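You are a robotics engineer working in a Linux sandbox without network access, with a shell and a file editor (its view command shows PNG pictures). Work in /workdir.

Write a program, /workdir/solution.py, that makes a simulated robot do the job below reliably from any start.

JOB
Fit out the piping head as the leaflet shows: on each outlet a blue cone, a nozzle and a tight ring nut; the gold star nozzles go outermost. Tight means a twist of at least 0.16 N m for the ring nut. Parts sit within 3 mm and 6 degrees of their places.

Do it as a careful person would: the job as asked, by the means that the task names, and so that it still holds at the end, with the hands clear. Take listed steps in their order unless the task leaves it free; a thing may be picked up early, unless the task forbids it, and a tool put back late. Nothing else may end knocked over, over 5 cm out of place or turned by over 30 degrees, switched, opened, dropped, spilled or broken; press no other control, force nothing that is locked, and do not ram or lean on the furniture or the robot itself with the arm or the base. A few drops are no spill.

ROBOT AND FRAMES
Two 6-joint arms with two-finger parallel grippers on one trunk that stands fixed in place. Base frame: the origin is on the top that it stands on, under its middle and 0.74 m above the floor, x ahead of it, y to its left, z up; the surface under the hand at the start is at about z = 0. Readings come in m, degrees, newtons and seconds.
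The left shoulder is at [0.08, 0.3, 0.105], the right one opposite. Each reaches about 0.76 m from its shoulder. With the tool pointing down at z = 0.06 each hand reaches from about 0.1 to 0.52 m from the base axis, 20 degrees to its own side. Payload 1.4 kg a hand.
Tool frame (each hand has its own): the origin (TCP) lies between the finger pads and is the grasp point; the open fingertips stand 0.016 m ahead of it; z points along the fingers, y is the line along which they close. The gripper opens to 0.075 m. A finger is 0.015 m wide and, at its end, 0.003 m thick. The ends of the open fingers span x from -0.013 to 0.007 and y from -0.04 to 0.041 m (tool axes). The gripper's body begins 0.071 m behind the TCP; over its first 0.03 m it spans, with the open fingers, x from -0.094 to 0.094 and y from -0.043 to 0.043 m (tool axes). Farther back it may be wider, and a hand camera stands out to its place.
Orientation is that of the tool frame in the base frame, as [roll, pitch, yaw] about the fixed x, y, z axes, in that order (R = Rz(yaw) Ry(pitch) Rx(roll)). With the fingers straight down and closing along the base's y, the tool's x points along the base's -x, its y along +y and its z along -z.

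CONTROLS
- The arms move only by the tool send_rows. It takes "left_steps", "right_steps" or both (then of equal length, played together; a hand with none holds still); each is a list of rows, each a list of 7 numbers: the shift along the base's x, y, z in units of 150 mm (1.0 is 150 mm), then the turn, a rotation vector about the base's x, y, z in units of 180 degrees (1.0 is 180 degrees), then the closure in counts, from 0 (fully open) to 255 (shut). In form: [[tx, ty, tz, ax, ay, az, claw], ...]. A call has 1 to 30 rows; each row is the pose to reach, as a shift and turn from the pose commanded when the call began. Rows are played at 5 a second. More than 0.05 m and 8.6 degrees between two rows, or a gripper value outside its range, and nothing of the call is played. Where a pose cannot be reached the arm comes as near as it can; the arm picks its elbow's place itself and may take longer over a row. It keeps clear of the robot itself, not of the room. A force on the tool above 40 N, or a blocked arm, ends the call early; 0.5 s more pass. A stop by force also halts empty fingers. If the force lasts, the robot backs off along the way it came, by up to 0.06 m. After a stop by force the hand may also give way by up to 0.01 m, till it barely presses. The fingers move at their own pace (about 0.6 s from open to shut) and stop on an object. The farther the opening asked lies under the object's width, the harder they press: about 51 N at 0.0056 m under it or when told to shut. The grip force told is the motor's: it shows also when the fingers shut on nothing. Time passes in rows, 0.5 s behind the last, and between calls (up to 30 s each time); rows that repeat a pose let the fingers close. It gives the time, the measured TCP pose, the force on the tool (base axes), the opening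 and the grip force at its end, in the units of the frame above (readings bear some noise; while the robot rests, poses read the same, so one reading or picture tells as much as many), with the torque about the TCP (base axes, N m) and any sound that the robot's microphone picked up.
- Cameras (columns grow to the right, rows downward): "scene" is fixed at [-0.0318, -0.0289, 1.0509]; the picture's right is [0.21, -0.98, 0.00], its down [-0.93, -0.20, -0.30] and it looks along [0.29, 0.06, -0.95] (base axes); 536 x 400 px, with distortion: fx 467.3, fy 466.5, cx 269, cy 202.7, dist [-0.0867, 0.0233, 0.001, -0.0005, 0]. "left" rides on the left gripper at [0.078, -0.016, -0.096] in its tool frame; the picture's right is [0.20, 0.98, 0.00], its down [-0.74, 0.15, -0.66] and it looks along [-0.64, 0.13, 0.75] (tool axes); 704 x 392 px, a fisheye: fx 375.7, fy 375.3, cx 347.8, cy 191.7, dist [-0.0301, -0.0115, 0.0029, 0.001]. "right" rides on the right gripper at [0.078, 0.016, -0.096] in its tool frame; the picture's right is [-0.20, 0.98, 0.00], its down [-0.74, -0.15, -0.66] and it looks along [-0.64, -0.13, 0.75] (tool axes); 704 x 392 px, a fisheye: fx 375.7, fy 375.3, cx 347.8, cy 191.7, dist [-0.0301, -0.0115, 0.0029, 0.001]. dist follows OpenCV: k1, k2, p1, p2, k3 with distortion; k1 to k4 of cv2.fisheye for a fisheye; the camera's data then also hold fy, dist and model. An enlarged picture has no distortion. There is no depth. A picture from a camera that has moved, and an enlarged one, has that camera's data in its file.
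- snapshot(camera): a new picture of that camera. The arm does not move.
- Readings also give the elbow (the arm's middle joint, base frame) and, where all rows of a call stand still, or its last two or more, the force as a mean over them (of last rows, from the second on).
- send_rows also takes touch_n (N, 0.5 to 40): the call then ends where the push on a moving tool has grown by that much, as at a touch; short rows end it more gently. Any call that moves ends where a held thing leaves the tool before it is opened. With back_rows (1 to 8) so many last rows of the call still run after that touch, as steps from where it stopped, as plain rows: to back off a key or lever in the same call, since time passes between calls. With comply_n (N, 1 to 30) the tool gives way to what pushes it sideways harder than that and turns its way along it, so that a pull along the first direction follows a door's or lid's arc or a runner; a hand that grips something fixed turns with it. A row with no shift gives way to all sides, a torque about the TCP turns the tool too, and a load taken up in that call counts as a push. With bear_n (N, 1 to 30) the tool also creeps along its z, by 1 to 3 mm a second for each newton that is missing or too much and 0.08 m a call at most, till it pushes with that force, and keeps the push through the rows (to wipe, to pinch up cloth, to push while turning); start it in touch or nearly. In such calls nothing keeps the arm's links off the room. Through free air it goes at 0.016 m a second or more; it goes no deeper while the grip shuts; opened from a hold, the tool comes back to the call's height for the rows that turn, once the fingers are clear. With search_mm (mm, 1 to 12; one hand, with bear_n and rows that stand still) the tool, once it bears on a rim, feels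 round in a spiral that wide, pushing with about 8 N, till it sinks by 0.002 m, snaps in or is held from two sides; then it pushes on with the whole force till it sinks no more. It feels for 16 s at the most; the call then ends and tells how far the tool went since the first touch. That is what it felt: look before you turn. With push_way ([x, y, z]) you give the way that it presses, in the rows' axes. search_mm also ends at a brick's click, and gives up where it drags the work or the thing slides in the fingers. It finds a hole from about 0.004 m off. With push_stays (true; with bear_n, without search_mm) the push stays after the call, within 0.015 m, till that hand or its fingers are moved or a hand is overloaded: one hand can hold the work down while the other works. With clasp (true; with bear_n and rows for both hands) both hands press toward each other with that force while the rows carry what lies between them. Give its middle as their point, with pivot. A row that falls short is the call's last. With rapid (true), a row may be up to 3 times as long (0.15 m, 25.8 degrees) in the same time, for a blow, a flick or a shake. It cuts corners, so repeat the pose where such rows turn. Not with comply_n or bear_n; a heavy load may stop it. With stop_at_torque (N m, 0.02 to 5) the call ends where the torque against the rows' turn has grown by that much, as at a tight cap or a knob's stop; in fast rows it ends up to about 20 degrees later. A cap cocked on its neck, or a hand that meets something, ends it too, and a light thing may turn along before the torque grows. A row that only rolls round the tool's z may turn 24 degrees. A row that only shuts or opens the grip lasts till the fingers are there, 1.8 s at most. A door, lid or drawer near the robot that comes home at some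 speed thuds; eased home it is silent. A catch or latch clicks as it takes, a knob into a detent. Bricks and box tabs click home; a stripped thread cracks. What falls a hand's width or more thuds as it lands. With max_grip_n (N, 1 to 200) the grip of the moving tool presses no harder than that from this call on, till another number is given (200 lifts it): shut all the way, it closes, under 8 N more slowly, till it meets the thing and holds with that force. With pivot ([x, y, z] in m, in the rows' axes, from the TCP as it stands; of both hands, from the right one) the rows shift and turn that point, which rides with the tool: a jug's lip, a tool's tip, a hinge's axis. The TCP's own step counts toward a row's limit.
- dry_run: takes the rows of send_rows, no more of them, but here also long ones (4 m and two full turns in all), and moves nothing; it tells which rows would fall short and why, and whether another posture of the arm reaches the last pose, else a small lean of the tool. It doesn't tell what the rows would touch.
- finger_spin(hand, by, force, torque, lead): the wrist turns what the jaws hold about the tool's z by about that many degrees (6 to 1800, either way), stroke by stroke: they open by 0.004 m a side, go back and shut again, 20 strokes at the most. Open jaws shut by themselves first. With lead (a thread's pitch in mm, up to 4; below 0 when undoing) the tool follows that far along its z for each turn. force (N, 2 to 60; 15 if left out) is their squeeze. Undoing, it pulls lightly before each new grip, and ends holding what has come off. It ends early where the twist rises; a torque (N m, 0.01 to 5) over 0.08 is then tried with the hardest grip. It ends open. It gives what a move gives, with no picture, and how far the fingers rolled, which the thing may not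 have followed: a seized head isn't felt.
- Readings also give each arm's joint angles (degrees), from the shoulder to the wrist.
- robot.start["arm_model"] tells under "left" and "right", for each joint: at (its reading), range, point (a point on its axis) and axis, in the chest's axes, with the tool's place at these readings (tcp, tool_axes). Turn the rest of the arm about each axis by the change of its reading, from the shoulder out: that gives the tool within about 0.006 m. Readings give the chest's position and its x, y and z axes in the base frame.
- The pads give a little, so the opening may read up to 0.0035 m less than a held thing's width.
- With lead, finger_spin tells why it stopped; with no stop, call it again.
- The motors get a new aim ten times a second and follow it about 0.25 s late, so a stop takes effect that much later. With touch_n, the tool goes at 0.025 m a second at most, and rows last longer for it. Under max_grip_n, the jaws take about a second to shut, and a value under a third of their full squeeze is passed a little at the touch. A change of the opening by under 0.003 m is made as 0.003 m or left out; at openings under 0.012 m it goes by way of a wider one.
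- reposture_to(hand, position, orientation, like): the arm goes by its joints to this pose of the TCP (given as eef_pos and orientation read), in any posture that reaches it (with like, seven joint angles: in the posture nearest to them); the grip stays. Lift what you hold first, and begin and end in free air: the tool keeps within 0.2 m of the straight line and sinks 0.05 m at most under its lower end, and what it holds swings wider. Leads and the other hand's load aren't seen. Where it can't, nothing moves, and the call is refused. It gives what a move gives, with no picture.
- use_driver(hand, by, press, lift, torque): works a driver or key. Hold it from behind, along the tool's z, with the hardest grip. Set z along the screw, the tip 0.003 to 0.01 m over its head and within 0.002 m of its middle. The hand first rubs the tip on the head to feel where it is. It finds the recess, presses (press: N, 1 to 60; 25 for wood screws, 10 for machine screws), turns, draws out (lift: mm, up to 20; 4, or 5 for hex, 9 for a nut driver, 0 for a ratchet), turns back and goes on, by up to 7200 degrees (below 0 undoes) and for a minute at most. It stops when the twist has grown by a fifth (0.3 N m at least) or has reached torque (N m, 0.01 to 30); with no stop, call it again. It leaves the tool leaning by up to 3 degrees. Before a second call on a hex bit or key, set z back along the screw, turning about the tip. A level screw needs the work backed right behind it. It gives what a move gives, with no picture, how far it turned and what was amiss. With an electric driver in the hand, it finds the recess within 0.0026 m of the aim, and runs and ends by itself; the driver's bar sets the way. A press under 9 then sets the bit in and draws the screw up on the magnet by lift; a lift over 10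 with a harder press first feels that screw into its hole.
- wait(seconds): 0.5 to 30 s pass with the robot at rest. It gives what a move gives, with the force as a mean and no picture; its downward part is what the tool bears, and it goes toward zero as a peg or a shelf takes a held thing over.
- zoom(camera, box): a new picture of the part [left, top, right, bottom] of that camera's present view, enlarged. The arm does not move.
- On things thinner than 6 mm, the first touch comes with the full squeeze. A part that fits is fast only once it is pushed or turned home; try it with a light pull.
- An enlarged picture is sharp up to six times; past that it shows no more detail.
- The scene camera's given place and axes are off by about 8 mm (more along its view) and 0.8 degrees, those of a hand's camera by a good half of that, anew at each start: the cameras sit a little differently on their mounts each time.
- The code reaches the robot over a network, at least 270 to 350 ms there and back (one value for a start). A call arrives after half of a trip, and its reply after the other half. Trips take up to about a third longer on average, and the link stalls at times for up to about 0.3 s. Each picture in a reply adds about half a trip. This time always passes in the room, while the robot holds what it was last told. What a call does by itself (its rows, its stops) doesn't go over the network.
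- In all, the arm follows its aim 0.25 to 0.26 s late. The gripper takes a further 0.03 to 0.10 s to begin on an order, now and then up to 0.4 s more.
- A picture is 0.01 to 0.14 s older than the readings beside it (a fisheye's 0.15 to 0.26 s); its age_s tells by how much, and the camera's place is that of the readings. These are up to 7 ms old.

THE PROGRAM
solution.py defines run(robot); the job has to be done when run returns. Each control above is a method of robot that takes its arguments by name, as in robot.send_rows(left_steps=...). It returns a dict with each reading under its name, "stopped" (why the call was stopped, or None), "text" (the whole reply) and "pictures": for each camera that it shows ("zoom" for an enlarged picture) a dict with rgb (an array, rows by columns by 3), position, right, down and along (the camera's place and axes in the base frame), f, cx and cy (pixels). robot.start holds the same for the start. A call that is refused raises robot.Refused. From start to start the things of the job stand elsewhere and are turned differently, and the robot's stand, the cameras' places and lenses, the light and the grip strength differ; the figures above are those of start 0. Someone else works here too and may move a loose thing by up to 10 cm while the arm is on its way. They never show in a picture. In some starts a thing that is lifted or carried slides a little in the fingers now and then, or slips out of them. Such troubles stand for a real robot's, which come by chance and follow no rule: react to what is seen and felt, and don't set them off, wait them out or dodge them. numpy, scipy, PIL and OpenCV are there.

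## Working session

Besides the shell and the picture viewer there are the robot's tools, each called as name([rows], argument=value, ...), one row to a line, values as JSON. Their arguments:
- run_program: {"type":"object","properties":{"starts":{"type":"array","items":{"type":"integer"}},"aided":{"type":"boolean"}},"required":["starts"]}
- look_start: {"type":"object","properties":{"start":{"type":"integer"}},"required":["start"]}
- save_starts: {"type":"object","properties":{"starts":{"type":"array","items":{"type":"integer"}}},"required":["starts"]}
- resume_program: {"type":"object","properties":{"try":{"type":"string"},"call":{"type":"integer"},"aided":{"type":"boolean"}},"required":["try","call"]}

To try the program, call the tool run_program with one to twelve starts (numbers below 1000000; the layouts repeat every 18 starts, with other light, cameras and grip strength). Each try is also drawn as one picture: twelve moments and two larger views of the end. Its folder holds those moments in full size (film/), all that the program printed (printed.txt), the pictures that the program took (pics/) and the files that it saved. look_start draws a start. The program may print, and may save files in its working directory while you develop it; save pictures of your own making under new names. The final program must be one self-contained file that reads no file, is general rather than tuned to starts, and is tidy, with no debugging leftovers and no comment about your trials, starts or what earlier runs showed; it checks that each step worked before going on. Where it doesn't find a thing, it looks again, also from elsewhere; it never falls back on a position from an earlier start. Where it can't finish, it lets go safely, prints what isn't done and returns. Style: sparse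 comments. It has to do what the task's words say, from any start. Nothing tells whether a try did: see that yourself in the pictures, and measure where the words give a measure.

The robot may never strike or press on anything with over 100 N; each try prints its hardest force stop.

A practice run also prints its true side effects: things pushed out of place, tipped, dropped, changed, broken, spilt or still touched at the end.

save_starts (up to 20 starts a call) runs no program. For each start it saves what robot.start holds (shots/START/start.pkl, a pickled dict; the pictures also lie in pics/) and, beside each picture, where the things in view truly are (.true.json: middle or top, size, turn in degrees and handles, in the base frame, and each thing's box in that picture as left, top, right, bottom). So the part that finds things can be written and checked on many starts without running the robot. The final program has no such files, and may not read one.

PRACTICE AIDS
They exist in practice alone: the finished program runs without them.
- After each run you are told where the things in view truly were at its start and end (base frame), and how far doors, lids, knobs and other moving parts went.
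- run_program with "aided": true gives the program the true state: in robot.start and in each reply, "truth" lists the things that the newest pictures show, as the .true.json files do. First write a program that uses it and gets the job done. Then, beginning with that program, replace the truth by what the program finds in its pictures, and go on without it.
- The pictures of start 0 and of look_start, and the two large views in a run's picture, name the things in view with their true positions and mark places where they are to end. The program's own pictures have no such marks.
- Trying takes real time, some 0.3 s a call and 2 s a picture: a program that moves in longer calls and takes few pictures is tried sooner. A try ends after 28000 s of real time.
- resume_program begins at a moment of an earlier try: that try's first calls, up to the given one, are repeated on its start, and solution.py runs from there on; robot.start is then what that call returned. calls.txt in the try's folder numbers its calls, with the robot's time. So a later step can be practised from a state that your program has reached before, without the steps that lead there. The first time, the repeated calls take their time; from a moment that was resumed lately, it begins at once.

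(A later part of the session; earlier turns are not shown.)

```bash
        """The distance from each point to the head or the nearest part."""
        gaps = np.full(points.shape[:-1], 0.1)
        parts = [(t.kind, t.place) for t in self.things + self.outlets if t not in ignore]
        parts += [part for o in self.outlets if o not in ignore for part in self.stacked(o)]
        for kind, place in parts:
            near = (np.abs(points[..., 0] - place.foot[0]) < 0.1) & (np.abs(points[..., 1] - place.foot[1]) < 0.1)
            gaps[near] = np.minimum(gaps[near], from_part(points[near], kind, place))
        if self.head is not None:
            local = carry(inverse(self.head), points) / MM
            for middle, half in ((-30, (152, 32, 17)), (-45, (165, 42, 4))):
                gaps = np.minimum(gaps, outside(np.abs(local - [0, 0, middle]) - half) * MM)
        return gaps

    def from_furniture(self, points):
        """The distance to the table, the board and the leaflet that leans behind it."""
        if self.board is None:
            return np.minimum(points[..., 2] - 0.09, 0.8 * (0.43 + 0.7 * points[..., 2] - points[..., 0]))
        local = carry(inverse(self.board), points)
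        board = outside(np.abs(local) - [*BOARD_SIZE / 2, BOARD_TOP])
        leaflet = 0.8 * (BOARD_SIZE[0] / 2 + 0.02 + 0.7 * local[..., 2] - local[..., 0])
        return np.minimum(np.minimum(board, leaflet), points[..., 2])

    def clearance(self, arm, q, opening, ignore=(), held=None):
        """The least gap between the arm and all else, for each of the postures."""
        q = np.atleast_2d(q)
        spheres = arm.spheres(opening)
        if held:
            kind, place = held
            ring = np.array([*across(place.axis), *-np.array(across(place.axis))])
            rims = [place.at(z * MM) + (r - 4) * MM * ring for r, low, high in BULK[kind] for z in (low + 3, high - 3)]
            spheres = np.r_[spheres, np.c_[np.vstack(rims), np.full(4 * len(rims), 5 * MM)]]
        T, joints = arm.tool(q), arm.chain(q)[1]
        hand = spheres[:, :3] @ T[:, :3, :3].transpose(0, 2, 1) + T[:, None, :3, 3]
        forearm = joints[:, 1:2] + np.linspace(0, 1, 5)[:, None] * (joints[:, 2:3] - joints[:, 1:2])
        points = np.concatenate([hand, forearm], axis=1)
        radii = np.r_[spheres[:, 3] + 0.03 * norm(spheres[:, :3], axis=1), np.full(5, 0.05)]
        gaps = np.minimum(self.from_things(points, ignore), self.from_furniture(points))
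        gaps = np.minimum(gaps, from_segment(points, 0 * UP, 0.08 * UP) - 0.065)
        gaps = np.minimum(gaps, from_segment(points, 0 * UP, UP) - 0.04)
        for each in self.arms:
            gaps = np.minimum(gaps, outside(np.abs(points - each.base * [1, 1, 0]) - [0.037, 0.1, 0.01]))
            gaps = np.minimum(gaps, from_segment(points, each.base * [1, 1, 0], each.base) - 0.04)
        own = np.minimum(from_segment(hand, joints[:, :1], joints[:, 1:2]) - 0.04,
                         norm(hand - joints[:, :1], axis=-1) - 0.05)
        return np.minimum((gaps - radii).min(1), (own - spheres[:, 3]).min(1))

    def route(self, arm, goal):
        """Postures that take the arm to the goal, clear of everything."""
        start, held = arm.q, arm.load and (arm.load.kind, arm.held)
        ends = self.clearance(arm, [start, goal], arm.opening, held=held)
        rng = np.random.default_rng(0)

        def raised(q, by):
            return np.clip(q - by * np.array([0, 0.8, 0.2, 0, 0, 0]), arm.limits[0] + 0.07, arm.limits[1] - 0.07)

        options = [[]] + [[raised(start, by), raised(goal, by)] for by in np.array([6, 12, 20, 30]) * DEG]
        for _ in range(40):
            tucked = [np.r_[q[0], 0, 1.45, 1.2, 0, q[5]] + rng.normal(0, 0.15, 6) for q in (start, goal)]
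            options.append([raised(q + rng.uniform(0.1, 1) * (t - q), 0) for q, t in zip((start, goal), tucked)])
        best = (-np.inf, None)
        for stops in options:
            postures = [start, *stops, goal]
            path = np.array([q for a, b in zip(postures, postures[1:]) for q in arm.line(a, b, 0.25)])
            places = arm.tool(np.array([start, *path]))[:, :3, 3]
            needed = np.min([np.full(len(path), 22 * MM), *(end - 2 * MM + 0.2 * norm(places[1:] - places[i], axis=1)
                                                            for end, i in zip(ends, (0, -1)))], axis=0)
            spare = (self.clearance(arm, path, arm.opening, held=held) - needed).min()
            if spare > best[0]:
                best = (spare, postures[1:])
            if spare >= 0:
                break
        dbg("  route", len(best[1]), best[0] / MM, ends / MM)  #dbg
        if best[0] < -8 * MM:
            raise Setback(f"the {arm.side} arm has no free way")
        return best[1]

E
cat > src/z_dev.py <<'E'

import time as _time, pickle as _pickle, traceback as _tb
np.set_printoptions(precision=1, suppress=True, linewidth=200)
_S = {"t": 0, "n": 0, "calls": 0, "truth": None, "rec": []}
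def dbg(*a):
    with open("log.txt", "a") as f:
        print(f"[{_S['calls']} {_S['t']:.0f}s]", *[round(float(x), 2) if isinstance(x, (float, np.floating)) else x for x in a], file=f)
def trace(arm):
    r = arm.state
    skip = ("time", "left_", "right_", "chest", "left joints", "right joints")
    odd = [l for l in r["text"].split("\n") if not l.startswith(skip)]
    if odd or r["stopped"]: dbg("  !!", r["stopped"], odd)
    _S["rec"].append((_S["calls"], arm.side, arm.aim.copy(), arm.q, r[arm.side + "_contact_force"], r[arm.side + "_torque"], arm.opening))
def show(view, fits, name, covers=()):
    im = view.rgb[:, :, ::-1].copy()
    for f in fits:
        if f is None: continue
        u = view.outline(SHAPES[f.kind], f.place, [c for c in covers if norm(c[1].foot - f.place.foot) > 1e-6], max(1e-3, 3 / view.scale(f.middle)))[1]
        for a in u: cv2.circle(im, (int(a[0] * 8), int(a[1] * 8)), 6, (0, 255, 0), -1, cv2.LINE_AA, 3)
        if len(u): cv2.putText(im, f"{f.kind[0]}{f.quality:.2f}", tuple((u.min(0) + [0, -2]).astype(int).tolist()), 0, 0.7, (0, 0, 255), 2)
    cv2.imwrite(f"d_{_S['calls']:04d}_{name}.jpg", im)
    if view.source: _pickle.dump((view.T, view.fingers.to_tool, view.source[0].opening, view.source[0].side, view.source[1], _S["n"], [f and (f.kind, f.place.foot, f.place.axis) for f in fits]), open(f"d_{_S['calls']:04d}_{name}.pkl", "wb"))
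class _Robot:
    def __init__(self, robot): self._r = robot; self.start = robot.start; self.Refused = robot.Refused
    def __getattr__(self, name):
        def call(**kw):
            _S["calls"] += 1
            r = getattr(self._r, name)(**kw)
            _S["t"] = r.get("time", _S["t"]); _S["truth"] = r.get("truth") or _S["truth"]; _S["n"] += len(r.get("pictures") or ())
            return r
        return call
def tru(point):
    T = [t for t in _S["truth"] or [] if norm(np.array(t["centre"]) - point) < 0.04 and "board" not in t["name"]]
    return [(t["name"], t["centre"], t["tilt"], t["yaw"]) for t in T]
_run = run
def run(robot):
    t = _time.time(); c = _time.process_time()
    try: _run(_Robot(robot))
    except Exception: dbg(_tb.format_exc()); print(_tb.format_exc()[-600:])
    dbg("real", _time.time() - t, "cpu", _time.process_time() - c, "pics", _S["n"])
    _pickle.dump(_S["rec"], open("rec.pkl", "wb"))
E
cat > dev/build.py <<'E'
import sys,glob
final='final' in sys.argv
s=''.join(open(f).read() for f in sorted(glob.glob('/workdir/src/[a-y]_*.py')))
if final: s=''.join(l for l in s.splitlines(True) if not l.rstrip().endswith('#dbg')).rstrip()+'\n'
else: s+=''.join(open(f).read() for f in sys.argv[1:])+open('/workdir/src/z_dev.py').read()
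compile(s,'solution.py','exec');open('/workdir/solution.py','w').write(s);print(len(s.splitlines()),'lines')
E
cat > src/e_look.py <<'E'

# ---------------------------------------------------------------- looking round

class Scout:
    """Moves the hand cameras over the bench to find the parts."""

    def __init__(self, robot, world):
        self.robot, self.world = robot, world
        self.rng = np.random.default_rng(1)
        x, y = np.meshgrid(np.arange(0.02, 0.56, 0.03), np.arange(-0.6, 0.61, 0.03))
        spots = np.c_[x.ravel(), y.ravel(), np.full(x.size, 25 * MM)]
        stands = np.array([np.zeros(2), *(arm.base[:2] for arm in world.arms)])
        self.spots = spots[norm(spots[:, None, :2] - stands, axis=2).min(1) > 0.07]

    def park(self, arm):
        rest = np.r_[arm.outward * 70, 0, 85, 75, 0, 0] * DEG
        if np.abs(arm.q - rest).max() > 10 * DEG:
            arm.follow(self.world.route(arm, rest), settle=False)

    def go(self, arm, goal, settle=True):
        """Takes one arm to a posture, with the other out of its way."""
        for other in self.world.arms:
            if other is not arm:
                self.park(other)
        arm.follow(self.world.route(arm, goal), 0.7 if arm.load else 1.0, settle)

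    def vantage_points(self, arm, spots):
        """Safe postures high over the bench, and how well each shows each of the spots."""
        low, high = np.array([-85, -20, 55, 55, -25, -105]) * DEG, np.array([50, 40, 130, 83, 25, 105]) * DEG
        q = self.rng.uniform(low, high, (2500, 6)) * [arm.outward, 1, 1, 1, 1, 1]
        T = arm.tool(q)
        q = q[(T[:, 2, 3] > 0.12) & (T[:, 2, 3] < 0.2) & (T[:, 2, 2] < -0.88)][:500]
        q = q[self.world.clearance(arm, q, Arm.WIDEST) > 20 * MM]
        worth = []
        for posture in q:
            view = arm.view(q=posture)
            sight = spots - view.eye
            seen = np.all([view.shows(spots + 25 * MM * side * view.T[:3, 0], 35) for side in (-1, 1)], axis=0)
            steep = np.clip((-unit(sight)[:, 2] - 0.5) / 0.2, 0, 1)
            worth.append(seen * steep * np.clip((0.42 - norm(sight, axis=1)) / 0.1, 0, 1))
        return q, np.array(worth).reshape(len(q), len(spots))

    def tour(self, spots, need, count):
        """Yields views that between them cover the spots in greatest need of a look."""
        need = np.array(need, float)
        choices = {arm: self.vantage_points(arm, spots) for arm in self.world.arms if arm.load is None}
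        stops = []
        for _ in range(count):
            arm = max(choices, key=lambda a: (choices[a][1] @ need).max(initial=0))
            q, worth = choices[arm]
            if (worth @ need).max(initial=0) > 0:
                best = np.argmax(worth @ need)
                stops.append((arm, q[best]))
                need *= 1 - 0.85 * worth[best]
                worth[norm(q - q[best], axis=1) < 0.4] = 0
        for arm, q in sorted(stops, key=lambda stop: (stop[0] is not stops[0][0], stop[1][5])):
            if arm.claw:
                arm.open()
            self.go(arm, q, settle=False)
            arm.play([arm.aim])
            yield arm.snapshot()

    def scene_hints(self, kinds):
        """Rough places of parts of these kinds, from the fixed camera."""
        for arm in self.world.arms:
            self.park(arm)
        picture = self.robot.snapshot(camera="scene")["pictures"]["scene"]
        wide = View(picture, camera_pose(picture))
        hints = []
        for x in (0.14, 0.4):
            for y in (-0.42, -0.14, 0.14, 0.42):
                picture = enlarge(self.robot, "scene", wide, np.array([[x, y, 0.02]]), 0.19)
                view = View(picture, camera_pose(picture))
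                fits = detect(view, kinds)
                show(view, fits, "scene")  #dbg
                hints += [(fit.kind, view.onto(view.project(fit.middle), 25 * MM)[0]) for fit in fits]
                if "cone" in kinds:
                    hints += [("cone", p) for p in blobs(view, is_blue(view.rgb * 1.0), 20 * MM, 80, 1500)]
        return hints

    def survey(self):
        """Finds the head, the board and the parts, and the errors of the arms along with them."""
        world = self.world
        likely = (self.spots[:, 0] > 0.09) & (self.spots[:, 0] < 0.51) & (np.abs(self.spots[:, 1]) < 0.46)
        views = list(self.tour(self.spots, likely + 0.1, 14))
        for arm in world.arms:
            world.tips[arm] = fingertips([v for v in views if v.source[0] is arm])
            arm.align_camera(world.tips[arm])
        sightings, fresh = [], views
        for attempt in range(4):
            for view in fresh:
                arm, q = view.source
                view.T, view.fingers = arm.camera(q), Fingers(arm.tool(q), Arm.WIDEST)
                fits = [fit for fit in detect(view) if plausible(fit)]
                show(view, fits, "survey")  #dbg
                sightings += [Sighting(fit) for fit in fits]
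                view.levels.clear()
            for within in (12, 20, 28, 14):
                world.regroup(sightings, within * MM)
            world.things = [t for t in world.things if -8 * MM < t.middle[2] < 75 * MM]
            outlets = world.find_head()
            if outlets:
                break
            hints = [place for _, place in self.scene_hints(["outlet"])]
            fresh = list(self.tour(*self.around(hints), 4))
            views += fresh
        else:
            raise Setback("the piping head was not found")
        world.outlets = outlets
        world.things = [t for kind in ("cone", "star", "plain", "nut", "holder")
                        for t in sorted(world.loose(kind), key=lambda t: -t.evidence)[:WANTED.get(kind, 4)]]
        world.calibrate()
        world.find_board(views)
        for t in world.things + world.outlets: dbg(t.kind, t.middle / MM, t.place.axis / DEG, len(t.sightings), t.evidence)  #dbg
        dbg("board", world.board[:2, 3] / MM, world.board[1, 0] / DEG, "head", world.head[:3, 2] / DEG)  #dbg
        for arm in world.arms: dbg(arm.side, arm.bias[:13] / DEG, arm.bias[13:19] / MM, arm.bias[19:] / DEG)  #dbg

    def around(self, places, spread=0.04):
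        """The spots of the bench, and their need of a look: greatest near the given places."""
        need = np.full(len(self.spots), 0.002)
        for place in places:
            need += np.exp(-0.5 * (norm(self.spots[:, :2] - place[:2], axis=1) / spread) ** 2)
        return self.spots, need


def plausible(fit):
    return fit.quality > 0.4 and on_bench(fit.middle) and -0.04 < fit.middle[2] < 0.11 and norm(fit.middle[:2]) > 0.06

E
python3 - <<'E'
s=open('/workdir/src/c_arm.py').read()
s=s.replace('''    def camera(self, q, bias=None):''','''    def align_camera(self, tips):
        """Puts the camera where its rays to the fingertips meet them."""
        rays = tips @ self.mount[:3, :3].T
        off_ray = np.eye(3) - rays[:, :, None] * rays[:, None]
        eye = np.linalg.solve(off_ray.sum(0), np.einsum("nij,nj->i", off_ray, FINGERTIPS))
        self.bias[16:19] = eye - self.mount[:3, 3]

    def camera(self, q, bias=None):''')
open('/workdir/src/c_arm.py','w').write(s)
s=open('/workdir/src/a_geom.py').read()
s=s.replace('BOARD_TOP =','''# The height of each part's foot over its outlet's top, once it is home.
SEAT = {"cone": -10 * MM, "plain": 3 * MM, "star": 3 * MM, "nut": -10.7 * MM}
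BOARD_TOP =''')
open('/workdir/src/a_geom.py','w').write(s)
E
cat > dev/x1.py <<'E'
def frame(place, spin, lean, height):
    z=-place.axis; R=swing(UP,place.axis)@about(2,spin)@about(1,np.pi-lean)
    return pose(R, place.at(height)-R[:,2]*11*MM)
def run(robot):
    arms=[Arm(robot,s) for s in ('left','right')]; world=World(arms); sc=Scout(robot,world)
    sc.survey()
    arm=arms[0]; out=world.outlets[0]
    for kind,h,op in (('cone',20,50),('star',22,50),('nut',9,66)):
        t=min(world.loose(kind),key=lambda t:abs(norm(t.middle-arm.base)-0.3)); d=t.middle-arm.base; spin=np.arctan2(d[1],d[0])
        arm.open(op*MM)
        sc.go(arm,arm.joints_for(shifted(frame(t.place,spin,0,h*MM),UP*45*MM)))
        for up in (20,0,0):
            v=arm.close_up(t.middle,40*MM); f=track(v,kind,t.place,12*MM); show(v,[f],'pick'); dbg('see',kind,f.quality,f.middle/MM,t.middle/MM,f.place.axis/DEG,tru(t.middle))
            pl=world.observe(t,f); arm.glide(shifted(frame(pl,spin,0,h*MM),UP*up*MM))
        arm.shut(12); dbg('width',arm.opening/MM,arm.state['left_grip_force'])
        arm.load=t; arm.held=pl.moved(inverse(arm.tool())); world.things.remove(t); world.displace(t,t.place)
        def held(v):
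            T=inverse(v.fingers.to_tool); f=track(v,kind,arm.held.moved(T),6*MM); arm.held=f.place.moved(inverse(T)); dbg('held',f.quality,arm.held.at(h*MM)/MM,arm.held.axis/DEG); return f
        v=arm.close_up(t.middle,35*MM); show(v,[held(v)],'held')
        arm.glide(shifted(arm.tool(),UP*30*MM),within=3*MM,tries=1)
        d=out.middle-arm.base; spin=np.arctan2(d[1],d[0])
        def target(seat,up):
            R=swing(UP,seat.axis)@about(2,spin)@about(1,np.pi)@swing(arm.held.axis,-UP); return pose(R,seat.at(up*MM)-R@arm.held.foot)
        ups={'cone':(15,3,-4,-9),'star':(32,22,12,4),'nut':(55,30,8,2,-1)}[kind]
        sc.go(arm,arm.joints_for(target(out.place,ups[0])))
        for i,up in enumerate(ups+(None,)):
            v=arm.close_up([out.middle,arm.held.moved(arm.tool()).at(SHAPES[kind].middle)],30*MM); f=held(v)
            cov=[(SHAPES[kind],f.place)]+[(SHAPES[k],p) for k,p in world.stacked(out)]
            g=track(v,'outlet',out.place,8*MM,0.04,cov,2*DEG)
            e=track(v,out.stack[-1].kind,cov[-1][1],8*MM,0.04,cov[:1]+[(SHAPES['outlet'],out.place)],2*DEG) if out.stack else None
            show(v,[f,g,e],'place',cov)
            if g: dbg('outlet',g.quality,g.share,g.place.foot/MM,g.place.axis/DEG,'part rel',np.r_[g.place.split(f.place.foot)]/MM,tru(f.middle))
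            if e: dbg('top',e.quality,e.share,e.place.foot/MM,e.place.axis/DEG)
            if i<2: seat=Place(g.place.foot,out.place.axis)
            if up is not None: arm.glide(target(seat,up),point=arm.held.foot); dbg('force',arm.state['left_contact_force'])
        arm.aim=arm.aim; arm.play([arm.q],rapid=True); arm.wiggle(drift=arm.joints_for(shifted(arm.tool(),-UP*4*MM))-arm.q); dbg('pressed',np.r_[seat.split(arm.held.moved(arm.tool()).foot)]/MM,arm.state['left_contact_force'])
        if kind=='nut':
            _pickle.dump(dict(bias=[a.bias for a in arms],seat=(seat.foot,seat.axis),aim=arm.aim),open('st.pkl','wb')); dbg('READY')
            for k in range(3):
                r=robot.finger_spin(hand='left',by=720,force=15,torque=0.25,lead=2); arm.state=r; arm.aim=arm.q; trace(arm); dbg(arm.tool()[:3,3]/MM,arm.q/DEG)
                v=arm.close_up(out.middle,45*MM); show(v,[],'spun'); dbg(tru(out.middle+UP*0.01))
            break
        arm.open(40*MM); out.stack.append(t)
        arm.glide(shifted(arm.tool(),UP*35*MM),within=3*MM,tries=1)
        v=arm.close_up(out.place.at(0.015),45*MM); e=track(v,kind,world.stacked(out)[-1][1],8*MM,0.04,[(SHAPES['outlet'],out.place)])
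        cov=[(SHAPES[k],p) for k,p in world.stacked(out)]; g=track(v,'outlet',out.place,8*MM,0.04,cov,2*DEG); show(v,[e,g],'done',cov)
        dbg('done',e.quality,g.quality,np.r_[g.place.split(e.place.foot)]/MM,e.place.foot/MM,e.place.axis/DEG,tru(e.middle))
E
python3 dev/build.py dev/x1.py; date
```

```text
1281 lines
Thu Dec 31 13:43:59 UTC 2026
```

run_program(starts=[9], aided=true)

```text
start 9: the program ran to its end; ended at 325 s after 239 calls; force stops 0; side effects: head nut is still touched; picture: runs/007_start9/film.png
truly, at the start (base frame, m): piping head middle [0.26, -0.02, 0.036], turned -90.0 degrees; blue cone middle [0.254, 0.325, 0.027], turned 121.0 degrees; star nozzle middle [0.428, 0.19, 0.035], turned 32.0 degrees; blue cone middle [0.186, 0.024, 0.027], turned -91.0 degrees; plain nozzle middle [0.381, -0.122, 0.035], turned 122.0 degrees; blue cone middle [0.163, -0.198, 0.015], turned -79.0 degrees; plain nozzle middle [0.464, -0.231, 0.035], turned -150.0 degrees; blue cone middle [0.255, -0.332, 0.027], turned -95.0 degrees; star nozzle middle [0.454, 0.111, 0.035], turned 155.0 degrees; ring nut middle [0.459, 0.252, 0.021], turned -81.0 degrees; ring nut middle [0.449, -0.013, 0.021], turned -16.0 degrees; ring nut middle [0.474, -0.12, 0.021], turned -143.0 degrees; ring nut middle [0.435, -0.314, 0.021], turned 71.0 degrees; nozzle board middle [0.335, -0.02, 0.011], turned -90.0 degrees; piping head leaflet middle [0.615, -0.02, 0.133], turned -90.0 degrees
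truly, at the end (base frame, m): piping head middle [0.26, -0.02, 0.036], turned -90.0 degrees; blue cone middle [0.254, 0.325, 0.027], turned 121.0 degrees; star nozzle middle [0.261, 0.084, 0.086], turned -3.0 degrees; blue cone middle [0.26, 0.085, 0.065], turned -73.0 degrees; blue cone middle [0.163, -0.198, 0.015], turned -79.0 degrees; blue cone middle [0.255, -0.332, 0.027], turned -95.0 degrees; star nozzle middle [0.454, 0.111, 0.035], turned 155.0 degrees; ring nut middle [0.26, 0.085, 0.066], turned -124.0 degrees; ring nut middle [0.449, -0.013, 0.021], turned -16.0 degrees; ring nut middle [0.474, -0.12, 0.021], turned -143.0 degrees; ring nut middle [0.435, -0.314, 0.021], turned 71.0 degrees; nozzle board middle [0.335, -0.02, 0.011], turned -90.0 degrees; piping head leaflet middle [0.615, -0.02, 0.133], turned -90.0 degrees
^^^^^^^^^^^^^^^^^^
  File "solution.py", line 734, in glide
    return self.servo(T, within, tries, point)
           ~~~~~~~~~~^^^^^^^^^^^^^^^^^^^^^^^^^
  File "solution.py", line 721, in servo
    self.nudge(goal)
    ~~~~~~~~~~^^^^^^
  File "solution.py", line 712, in nudge
    self.play([step + aim - goal for step in steps], rapid=True, **options)
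    ~~~~~~~~~^^^^^^^^^^^^^^^^^^^^^^^^^^^^^^^^^^^^^^^^^^^^^^^^^^^^^^^^^^^^^^
  File "solution.py", line 686, in play
    raise Setback(f"the {self.side} arm was held up: {self.state['stopped']}")
<run_path>.Setback: the left arm was held up: None
```

```bash
cd /workdir; R=$(ls -d runs/* | tail -1); echo $R; grep -v "route" $R/log.txt | cut -c1-260
```

```text
runs/007_start9
[44 68s] cone [177.3  27.9  30.6] [ 0.7 -0.6 57.3] 5 1.18
[44 68s] cone [ 250.4 -328.    29.2] [ 0.7  0.4 57.3] 2 0.6
[44 68s] cone [239.  329.1  29.7] [ 0.9  0.1 57.3] 2 0.56
[44 68s] cone [ 156.6 -196.5   17.5] [ 1.1 -1.3 57.3] 2 0.43
[44 68s] star [417.6 195.3  34.7] [ 0.   0.  57.3] 5 0.69
[44 68s] star [443.2 117.1  34.1] [ 0.   0.  57.3] 4 0.56
[44 68s] plain [ 373.6 -116.7   34.9] [ 0.   0.  57.3] 3 0.36
[44 68s] plain [ 456.2 -224.6   34.3] [ 0.   0.  57.3] 3 0.21
[44 68s] nut [440.4  -6.8  21.1] [ 0.   0.  57.3] 8 2.3
[44 68s] nut [ 466.3 -113.4   20.7] [ 0.   0.  57.3] 6 1.58
[44 68s] nut [ 429.2 -307.1   20.7] [ 0.   0.  57.3] 4 1.16
[44 68s] nut [450.2 257.7  21.1] [ 0.   0.  57.3] 2 0.56
[44 68s] holder [254.7 263.6  17.2] [ 0.   0.  57.3] 3 1.27
[44 68s] holder [ 263.8 -230.7   17.4] [ 0.   0.  57.3] 3 1.17
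[44 68s] holder [ 264.5 -295.9   17.5] [ 0.   0.  57.3] 2 0.77
[44 68s] holder [255.4 197.9  17.2] [ 0.   0.  57.3] 1 0.41
[44 68s] outlet [251.4  89.2  58. ] [ 1.5  1.3 57.3] 2 0.36
[44 68s] outlet [251.6  19.1  56.8] [ 1.5  0.5 57.3] 3 0.74
[44 68s] outlet [251.9 -51.1  56.6] [ 2.4  0.  57.2] 3 0.63
[44 68s] outlet [ 252.8 -121.3   57.3] [ 2.  -1.5 57.2] 3 0.61
[44 68s] board [328. -16.] 0.5 head [ 1.8 -0.2 57.3]
[44 68s] left [ 1.3  0.1 -0.1  3.3  0.7 -0.7  0.3 -0.1  0.1  0.1  0.5 -0.  -0.2] [ 0.5 -0.3  0.5 -3.  -1.6 -5.3] [0.1 0.5 0.5]
[44 68s] right [-0.1 -0.5  0.5  0.6 -2.5  0.1  0.3  0.1 -0.6 -0.2 -0.7  0.2  0.6] [-0.5  0.3  0.  -3.6 -0.1  2.8] [ 0.1  0.5 -0.4]
[49 89s] see cone 0.82 [180.1  24.8  33.4] [177.3  27.9  30.6] [ 0.7 -0.3 57.3] [('blue cone', [0.186, 0.024, 0.027], 0, -91.0)]
[51 92s]   servo 2 [ 0.6 -0.2 -1.3] [ 0.1  0.1  0.2 -0.3 -0.1 -0. ]
[54 95s]   servo 3 [0.2 0.  0. ] [-0.   0.1 -0.1  0.1 -0.2 -0.1]
[55 95s] see cone 0.84 [180.1  24.3  33. ] [177.8  26.1  32.3] [ 1.2 -0.3 57.3] [('blue cone', [0.186, 0.024, 0.027], 0, -91.0)]
[57 98s]   servo 2 [-0.2 -1.6 -0.4] [-0.2 -0.3  0.4 -0.7 -0.1 -0.2]
[63 105s]   servo 6 [ 0.1  0.4 -0.2] [-0.   0.   0.   0.  -0.1 -0.1]
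[64 105s] see cone 0.84 [179.   24.9  32.8] [178.   25.4  32.6] [ 1.3 -0.8 57.3] [('blue cone', [0.186, 0.024, 0.027], 0, -91.0)]
[68 110s]   servo 4 [-0.6  0.3 -0.2] [ 0.  -0.   0.1 -0.   0.1 -0.1]
[69 114s] width 21.1 14.0
[70 114s] held 0.78 [-0.5  0.4 11. ] [  0.3   0.2 -57.3]
[71 116s]   servo 1 [-0.1  2.7 -2.6] [ 0.2  0.3  0.3  0.1 -0.   0.1]
[72 117s]   servo 1 [-0.8  1.3  0.1] [-0.  -0.4  0.5 -0.2  0.   0.1]
[73 118s]   servo 1 [ 0.9 -1.4  1.3] [ 0.   0.  -0.4  0.1  0.   0.2]
[76 124s] held 0.78 [-0.5  0.4 11.1] [  0.2   0.2 -57.3]
[76 124s] outlet 0.65 0.69 [251.4  87.9  66.2] [ 1.6 -0.3 57.3] part rel [-0.2 -0.   0.  13.2] [('blue cone', [0.259, 0.086, 0.089], 2, -72.0)]
[82 131s]   servo 6 [-0.3 -0.7  0.1] [-0.1  0.1 -0.1  0.   0.  -0. ]
[82 131s] force [-2.3, 0.8, -2.8]
[83 131s] held 0.8 [-0.5  0.4 11. ] [  0.3   0.1 -57.3]
[83 131s] outlet 0.67 0.7 [251.3  87.4  66.6] [ 1.6 -0.3 57.3] part rel [ 0.1 -0.3 -0.  15.1] [('blue cone', [0.259, 0.086, 0.092], 2, -72.0)]
[88 137s]   servo 5 [ 0.  -0.6 -0.1] [-0.1  0.1 -0.1 -0.  -0.  -0.1]
[88 137s] force [3.4, -3.4, 1.3]
[89 137s] held 0.78 [-0.5  0.4 11. ] [  0.3   0.2 -57.3]
[89 137s] outlet 0.7 0.61 [251.5  86.9  66.6] [ 1.4 -0.2 57.3] part rel [ 0.5 -0.8 -0.   3. ] [('blue cone', [0.26, 0.085, 0.079], 2, -72.0)]
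[93 142s]   servo 4 [-0.1 -0.4  0.5] [-0.1 -0.  -0.1  0.1 -0.   0. ]
[93 142s] force [-2.5, 2.4, -3.0]
[94 142s] held 0.8 [-0.5  0.4 11. ] [  0.3   0.1 -57.3]
[94 142s] outlet 0.74 0.27 [254.9  84.9  72. ] [ 2.2 -1.  57.2] part rel [-2.7  1.2  0.1 -8.9] [('blue cone', [0.26, 0.085, 0.073], 2, -72.0)]
[100 148s]   servo 6 [-0.  -0.6 -0.4] [-0.1  0.2 -0.2  0.1  0.   0. ]
[100 148s] force [3.9, -2.3, 1.3]
[101 148s] held 0.79 [-0.5  0.4 11.1] [  0.3   0.2 -57.3]
[101 148s] outlet 0.8 0.17 [259.6  80.5  65.2] [ 1.9  1.2 57.3] part rel [-8.   5.4  0.1 -7.7] [('blue cone', [0.26, 0.085, 0.067], 2, -72.0)]
[103 154s] pressed [  0.5  -0.8   0.  -10.9] [1.6, -1.7, 0.1]
[105 156s]   servo 1 [-0.2  0.9 -0.6] [ 0.1  0.3 -0.1  0.3 -0.  -0. ]
[106 157s]   servo 1 [-0.5  0.8 -0.2] [ 0.   0.1 -0.   0.2 -0.   0. ]
[107 159s]   servo 1 [-0.3  0.7  0.1] [ 0.   0.2 -0.2  0.3 -0.   0. ]
[108 159s] done 0.78 0.73 [  0.6  -0.7  -0.  -11.8] [250.1  87.6  55.2] [ 1.7 -0.5 57.3] [('blue cone', [0.26, 0.085, 0.065], 0, -72.0)]
[112 166s] see star 0.67 [417.2 194.8  35.4] [416.9 193.4  34.6] [ 1.9 -0.1 57.3] [('star nozzle', [0.428, 0.19, 0.035], 0, 32.0)]
[114 169s]   servo 2 [-1.1  0.9 -0.2] [ 0.1  0.3 -0.2  0.5 -0.1  0. ]
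[120 176s]   servo 6 [-2.8  0.2 -1. ] [-0.1 -0.   0.3  0.2 -0.1 -0.1]
[121 176s] see star 0.69 [416.5 194.5  35.7] [417.1 193.6  34.6] [ 1.8 -0.2 57.3] [('star nozzle', [0.428, 0.19, 0.035], 0, 32.0)]
[122 178s]   servo 1 [ 0.4 -0.1  0.5] [-0.   0.1 -0.2  0.2 -0.   0.1]
[128 184s]   servo 6 [-0.9  0.2 -1.2] [-0.   0.2  0.1  0.1 -0.  -0.1]
[129 184s] see star 0.68 [417.7 194.3  35.4] [417.3 193.4  34.7] [ 0.9  0.2 57.3] [('star nozzle', [0.428, 0.19, 0.035], 0, 32.0)]
[135 191s]   servo 6 [ 1.9 -0.4  0.3] [ 0.  -0.1 -0.1 -0.3 -0.  -0. ]
[136 196s] width 19.5 9.5
[137 196s] held 0.68 [-0.9  0.3 13.1] [  0.2  -0.3 -57.3]
[138 197s]   servo 1 [-1.4  0.3 -3.6] [-0.   0.2  0.6 -0.4 -0.  -0. ]
[139 199s]   servo 1 [ 0.6 -0.1 -0.5] [ 0.   0.3 -0.3  0.1 -0.   0. ]
[140 200s]   servo 1 [-0.6 -0.5 -1.3] [-0.1  0.4 -0.3  0.3 -0.   0. ]
[143 207s] held 0.7 [-1.1  0.4 13.3] [  0.1  -0.2 -57.3]
[143 207s] outlet 0.65 0.55 [251.7  87.2  64.8] [ 1.   0.  57.3] part rel [ 0.1  0.3 -0.  29.8] [('star nozzle', [0.26, 0.086, 0.114], 1, 1.0)]
[143 207s] top 0.84 0.35 [252.3  86.3  52.8] [ 0.7  0.6 57.3]
[148 212s]   servo 5 [-0.2  0.1  0.4] [-0.  -0.1 -0.   0.1  0.   0. ]
[148 212s] force [3.2, -4.0, 2.1]
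[149 212s] held 0.71 [-1.   0.4 13.2] [  0.1  -0.2 -57.3]
[149 212s] outlet 0.65 0.56 [251.7  86.5  64.9] [ 1.   0.2 57.3] part rel [ 0.4  0.6 -0.  32.5] [('star nozzle', [0.26, 0.087, 0.117], 1, 0.0)]
[149 212s] top 0.81 0.4 [252.   85.6  53. ] [ 1.   0.5 57.3]
[155 219s]   servo 6 [-0.6  0.6  0. ] [ 0.   0.2 -0.2  0.3  0.1  0.1]
[155 219s] force [-2.9, 4.2, -2.5]
[156 219s] held 0.72 [-1.1  0.4 13.3] [ -0.1  -0.  -57.3]
[156 219s] outlet 0.64 0.13 [260.6  78.9  52.8] [ 1.5  1.8 57.2] part rel [-10.    7.2   0.   34.3] [('star nozzle', [0.26, 0.086, 0.107], 1, 1.0)]
[156 219s] top 0.83 0.32 [250.8  86.4  52.8] [ 0.8  0.5 57.3]
[162 226s]   servo 6 [-1.3  1.3  0.5] [ 0.  -0.1  0.1  0.3  0.1  0.1]
[162 226s] force [-0.7, 1.7, 0.7]
[163 226s] held 0.73 [-1.1  0.4 13.3] [  0.1  -0.1 -57.3]
[169 233s]   servo 6 [-0.7 -0.1  0.1] [-0.1  0.  -0.1  0.1  0.1 -0. ]
[169 233s] force [1.6, -1.0, 0.9]
[170 233s] held 0.73 [-1.1  0.4 13.2] [ -0.1   0.  -57.3]
[170 233s] outlet 0.57 0.33 [254.3  84.6  69.5] [ 1.9  0.3 57.3] part rel [-3.   1.5  0.1 -0.3] [('star nozzle', [0.26, 0.085, 0.089], 1, 0.0), ('blue cone', [0.26, 0.085, 0.065], 0, -72.0)]
[172 238s] pressed [ 0.5 -0.7  0.   1. ] [2.0, -1.3, 0.5]
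[174 241s]   servo 1 [-0.5  0.2 -0.3] [-0.   0.1 -0.   0.1 -0.  -0. ]
[175 242s]   servo 1 [-0.1 -0.   0.3] [-0.   0.2 -0.3  0.3 -0.   0.1]
[176 243s]   servo 1 [-0.2 -0.2 -0.5] [-0.1  0.   0.1 -0.1  0.   0. ]
[177 243s] done 0.7 0.41 [-2.3  1.1 -0.  -3.1] [251.1  86.8  67.1] [ 0.7  0.2 57.3] [('star nozzle', [0.26, 0.084, 0.086], 0, 0.0), ('blue cone', [0.26, 0.085, 0.065], 0, -71.0)]
[181 251s] see nut 0.6 [448.5 255.   20.3] [450.2 254.5  20.9] [ 1.3 -0.2 57.3] [('ring nut', [0.459, 0.252, 0.021], 0, -81.0)]
[183 254s]   servo 2 [-1.6 -0.9  0.8] [-0.1  0.1 -0.3  0.6  0.1 -0.1]
[187 258s]   servo 4 [-0.4  0.3 -0.4] [ 0.1  0.   0.1  0.   0.2 -0. ]
[188 258s] see nut 0.58 [448.9 255.2  21. ] [449.7 254.4  20.9] [ 1.2  0.  57.3] [('ring nut', [0.459, 0.252, 0.021], 0, -81.0)]
[189 260s]   servo 1 [-0.3 -0.1 -0.6] [-0.  -0.2  0.4 -0.3 -0.1 -0.1]
[194 266s]   servo 5 [-0.3  0.6  0. ] [ 0.1  0.  -0.   0.1 -0.1 -0. ]
[195 266s] see nut 0.57 [449.  255.2  20.5] [449.8 254.2  20.9] [ 1.  -0.1 57.3] [('ring nut', [0.459, 0.252, 0.021], 0, -81.0)]
[201 273s]   servo 6 [-2.2  0.5 -1.7] [-0.   0.   0.5 -0.  -0.1 -0. ]
[202 277s] width 42.3 14.6
[203 277s] held 0.48 [-1.7  0.3  9.1] [  0.3  -0.1 -57.3]
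[204 278s]   servo 1 [-0.4 -0.1 -2.4] [-0.   0.2  0.2 -0.2 -0.  -0. ]
[205 280s]   servo 1 [ 0.8 -0.4 -0.2] [-0.   0.5 -0.8  0.5 -0.  -0. ]
[206 281s]   servo 1 [-0.7 -0.6 -2.1] [-0.1  0.5 -0.3  0.3  0.1  0. ]
[209 288s] held 0.55 [-1.7  0.3  9.1] [  0.3  -0.1 -57.3]
[209 288s] outlet 0.55 0.27 [255.8  83.4  67.3] [ 0.8  0.9 57.3] part rel [-2.4  4.2 -0.  51.4] [('ring nut', [0.261, 0.088, 0.125], 2, -122.0)]
[209 288s] top 0.8 0.69 [252.9  84.7  65.3] [ 0.2  0.4 57.3]
[213 293s]   servo 4 [ 0.5 -0.5 -0.3] [-0.   0.1 -0.1 -0.  -0.   0.1]
[213 293s] force [3.0, -3.4, 2.1]
[214 293s] held 0.57 [-1.7  0.3  9.1] [  0.3  -0.1 -57.3]
[214 293s] outlet 0.55 0.22 [263.6  73.7  33.8] [-1.4  1.6 57.3] part rel [-3.9  7.3 -0.3 88.9] [('ring nut', [0.264, 0.083, 0.129], 2, -123.0)]
[214 293s] top 0.72 0.88 [253.   84.4  65.8] [-0.2  0.6 57.3]
[216 296s]   servo 2 [ 2.1 -0.6  0.1] [ 0.2  0.1 -0.2 -0.2 -0.1  0.1]
[218 298s]   servo 2 [ 1.4 -1.5 -0.2] [ 0.  -0.  -0.  -0.4  0.  -0.1]
[220 300s]   servo 2 [-1.8  1.8 -1. ] [-0.   0.1  0.2  0.3 -0.  -0. ]
[226 308s]   servo 6 [-8.   8.2  0.7] [-0.1  0.   0.3  2.2  0.   0. ]
[226 308s] force [-3.9, 4.9, -2.7]
[227 308s] held 0.45 [-1.7  0.3  9.1] [  0.   -0.1 -57.3]
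[227 308s] outlet 0.43 0.33 [250.7  86.5  70.2] [ 0.4  2.1 57.3] part rel [ 5.8 -4.5  0.1 -5.4] [('star nozzle', [0.261, 0.083, 0.086], 2, -3.0), ('blue cone', [0.261, 0.084, 0.065], 1, -73.0), ('ring nut', [0.263, 0.082, 0.072], 2, -123.0)]
[227 308s] top 0.22 0.58 [248.9  87.3  65.9] [ 0.2  1.6 57.3]
[229 312s]   servo 2 [-6.8  8.3  4.8] [ 0.2 -0.5 -0.1  2.6  0.  -0.1]
[235 320s]   servo 6 [-10.   11.9  12.2] [ 0.1 -1.6 -0.3  4.1  0.   0. ]
[235 320s] force [-1.4, 1.9, 14.9]
[236 320s] held 0.41 [-0.6  0.3  6.1] [  1.1  -1.4 -57.3]
[236 320s] top 0.57 0.38 [253.7  85.6  64.3] [ 0.7  0.2 57.3]
[238 323s]   servo 2 [-5.5  6.7  9.1] [ 0.1 -1.3 -0.3  2.5 -0.1 -0.2]
[239 325s] Traceback (most recent call last):
  File "solution.py", line 1278, in run
    try: _run(_Robot(robot))
         ~~~~^^^^^^^^^^^^^^^
  File "solution.py", line 1228, in run
    if up is not None: arm.glide(target(seat,up),point=arm.held.foot); dbg('force',arm.state['left_contact_force'])
                       ~~~~~~~~~^^^^^^^^^^^^^^^^^^^^^^^^^^^^^^^^^^^^^
  File "solution.py", line 734, in glide
    return self.servo(T, within, tries, point)
           ~~~~~~~~~~^^^^^^^^^^^^^^^^^^^^^^^^^
  File "solution.py", line 721, in servo
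    self.nudge(goal)
    ~~~~~~~~~~^^^^^^
  File "solution.py", line 712, in nudge
    self.play([step + aim - goal for step in steps], rapid=True, **options)
    ~~~~~~~~~^^^^^^^^^^^^^^^^^^^^^^^^^^^^^^^^^^^^^^^^^^^^^^^^^^^^^^^^^^^^^^
  File "solution.py", line 686, in play
    raise Setback(f"the {self.side} arm was held up: {self.state['stopped']}")
<run_path>.Setback: the left arm was held up: None

[239 325s] real 425.27 cpu 11.58 pics 42
```

```bash
cd /workdir && ls -la . src dev runs && wc -l src/*.py
```

```text
.:
total 104
drwxr-xr-x  9 agent agent  4096 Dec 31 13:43 .
drwxr-xr-x 22 root  root   4096 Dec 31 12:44 ..
drwxr-xr-x  2 agent agent  4096 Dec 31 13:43 dev
drwxr-xr-x  2 agent agent  4096 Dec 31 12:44 pics
drwxr-xr-x 12 agent agent  4096 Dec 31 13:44 runs
drwxr-xr-x 20 agent agent  4096 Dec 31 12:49 shots
-rw-r--r--  1 agent agent 64273 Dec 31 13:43 solution.py
drwxr-xr-x  2 agent agent  4096 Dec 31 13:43 src
drwxr-xr-x  3 agent agent  4096 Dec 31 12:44 start0
drwxr-xr-x  2 agent agent  4096 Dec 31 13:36 v

dev:
total 572
drwxr-xr-x 2 agent agent   4096 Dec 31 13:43 .
drwxr-xr-x 9 agent agent   4096 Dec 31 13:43 ..
-rw-r--r-- 1 agent agent   1050 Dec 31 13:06 an1.py
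-rw-r--r-- 1 agent agent    423 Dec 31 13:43 build.py
-rw-r--r-- 1 agent agent   3684 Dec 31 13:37 cal.py
-rw-r--r-- 1 agent agent 522375 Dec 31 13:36 det.pkl
-rw-r--r-- 1 agent agent   1343 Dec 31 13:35 det.py
-rw-r--r-- 1 agent agent   1121 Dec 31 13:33 hand.py
-rw-r--r-- 1 agent agent   4357 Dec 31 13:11 k0.py
-rw-r--r-- 1 agent agent   1528 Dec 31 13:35 lib.py
-rw-r--r-- 1 agent agent    797 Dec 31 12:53 mont.py
-rw-r--r-- 1 agent agent   5418 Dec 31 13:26 shapefit.py
-rw-r--r-- 1 agent agent    541 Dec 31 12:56 tile.py
-rw-r--r-- 1 agent agent   3890 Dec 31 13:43 x1.py

runs:
total 48
drwxr-xr-x 12 agent agent 4096 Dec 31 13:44 .
drwxr-xr-x  9 agent agent 4096 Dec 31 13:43 ..
drwxr-xr-x  3 agent agent 4096 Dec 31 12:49 002_start1
drwxr-xr-x  4 agent agent 4096 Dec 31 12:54 003_start0
drwxr-xr-x  4 agent agent 4096 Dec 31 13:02 004_start0
drwxr-xr-x  4 agent agent 4096 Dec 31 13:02 004_start9
drwxr-xr-x  4 agent agent 4096 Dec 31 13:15 005_start8
drwxr-xr-x  4 agent agent 4096 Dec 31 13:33 006_start15
drwxr-xr-x  4 agent agent 4096 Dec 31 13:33 006_start4
drwxr-xr-x  4 agent agent 4096 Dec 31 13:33 006_start5
drwxr-xr-x  4 agent agent 4096 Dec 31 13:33 006_start6
drwxr-xr-x  4 agent agent 4096 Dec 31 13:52 007_start9

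src:
total 80
drwxr-xr-x 2 agent agent  4096 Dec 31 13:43 .
drwxr-xr-x 9 agent agent  4096 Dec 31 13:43 ..
-rw-r--r-- 1 agent agent  6304 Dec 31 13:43 a_geom.py
-rw-r--r-- 1 agent agent 16720 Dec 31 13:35 b_vision.py
-rw-r--r-- 1 agent agent 12586 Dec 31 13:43 c_arm.py
-rw-r--r-- 1 agent agent 15801 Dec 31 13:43 d_world.py
-rw-r--r-- 1 agent agent  6470 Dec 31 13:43 e_look.py
-rw-r--r-- 1 agent agent  2502 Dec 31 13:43 z_dev.py
  162 src/a_geom.py
  344 src/b_vision.py
  261 src/c_arm.py
  298 src/d_world.py
  128 src/e_look.py
   41 src/z_dev.py
 1234 total
```

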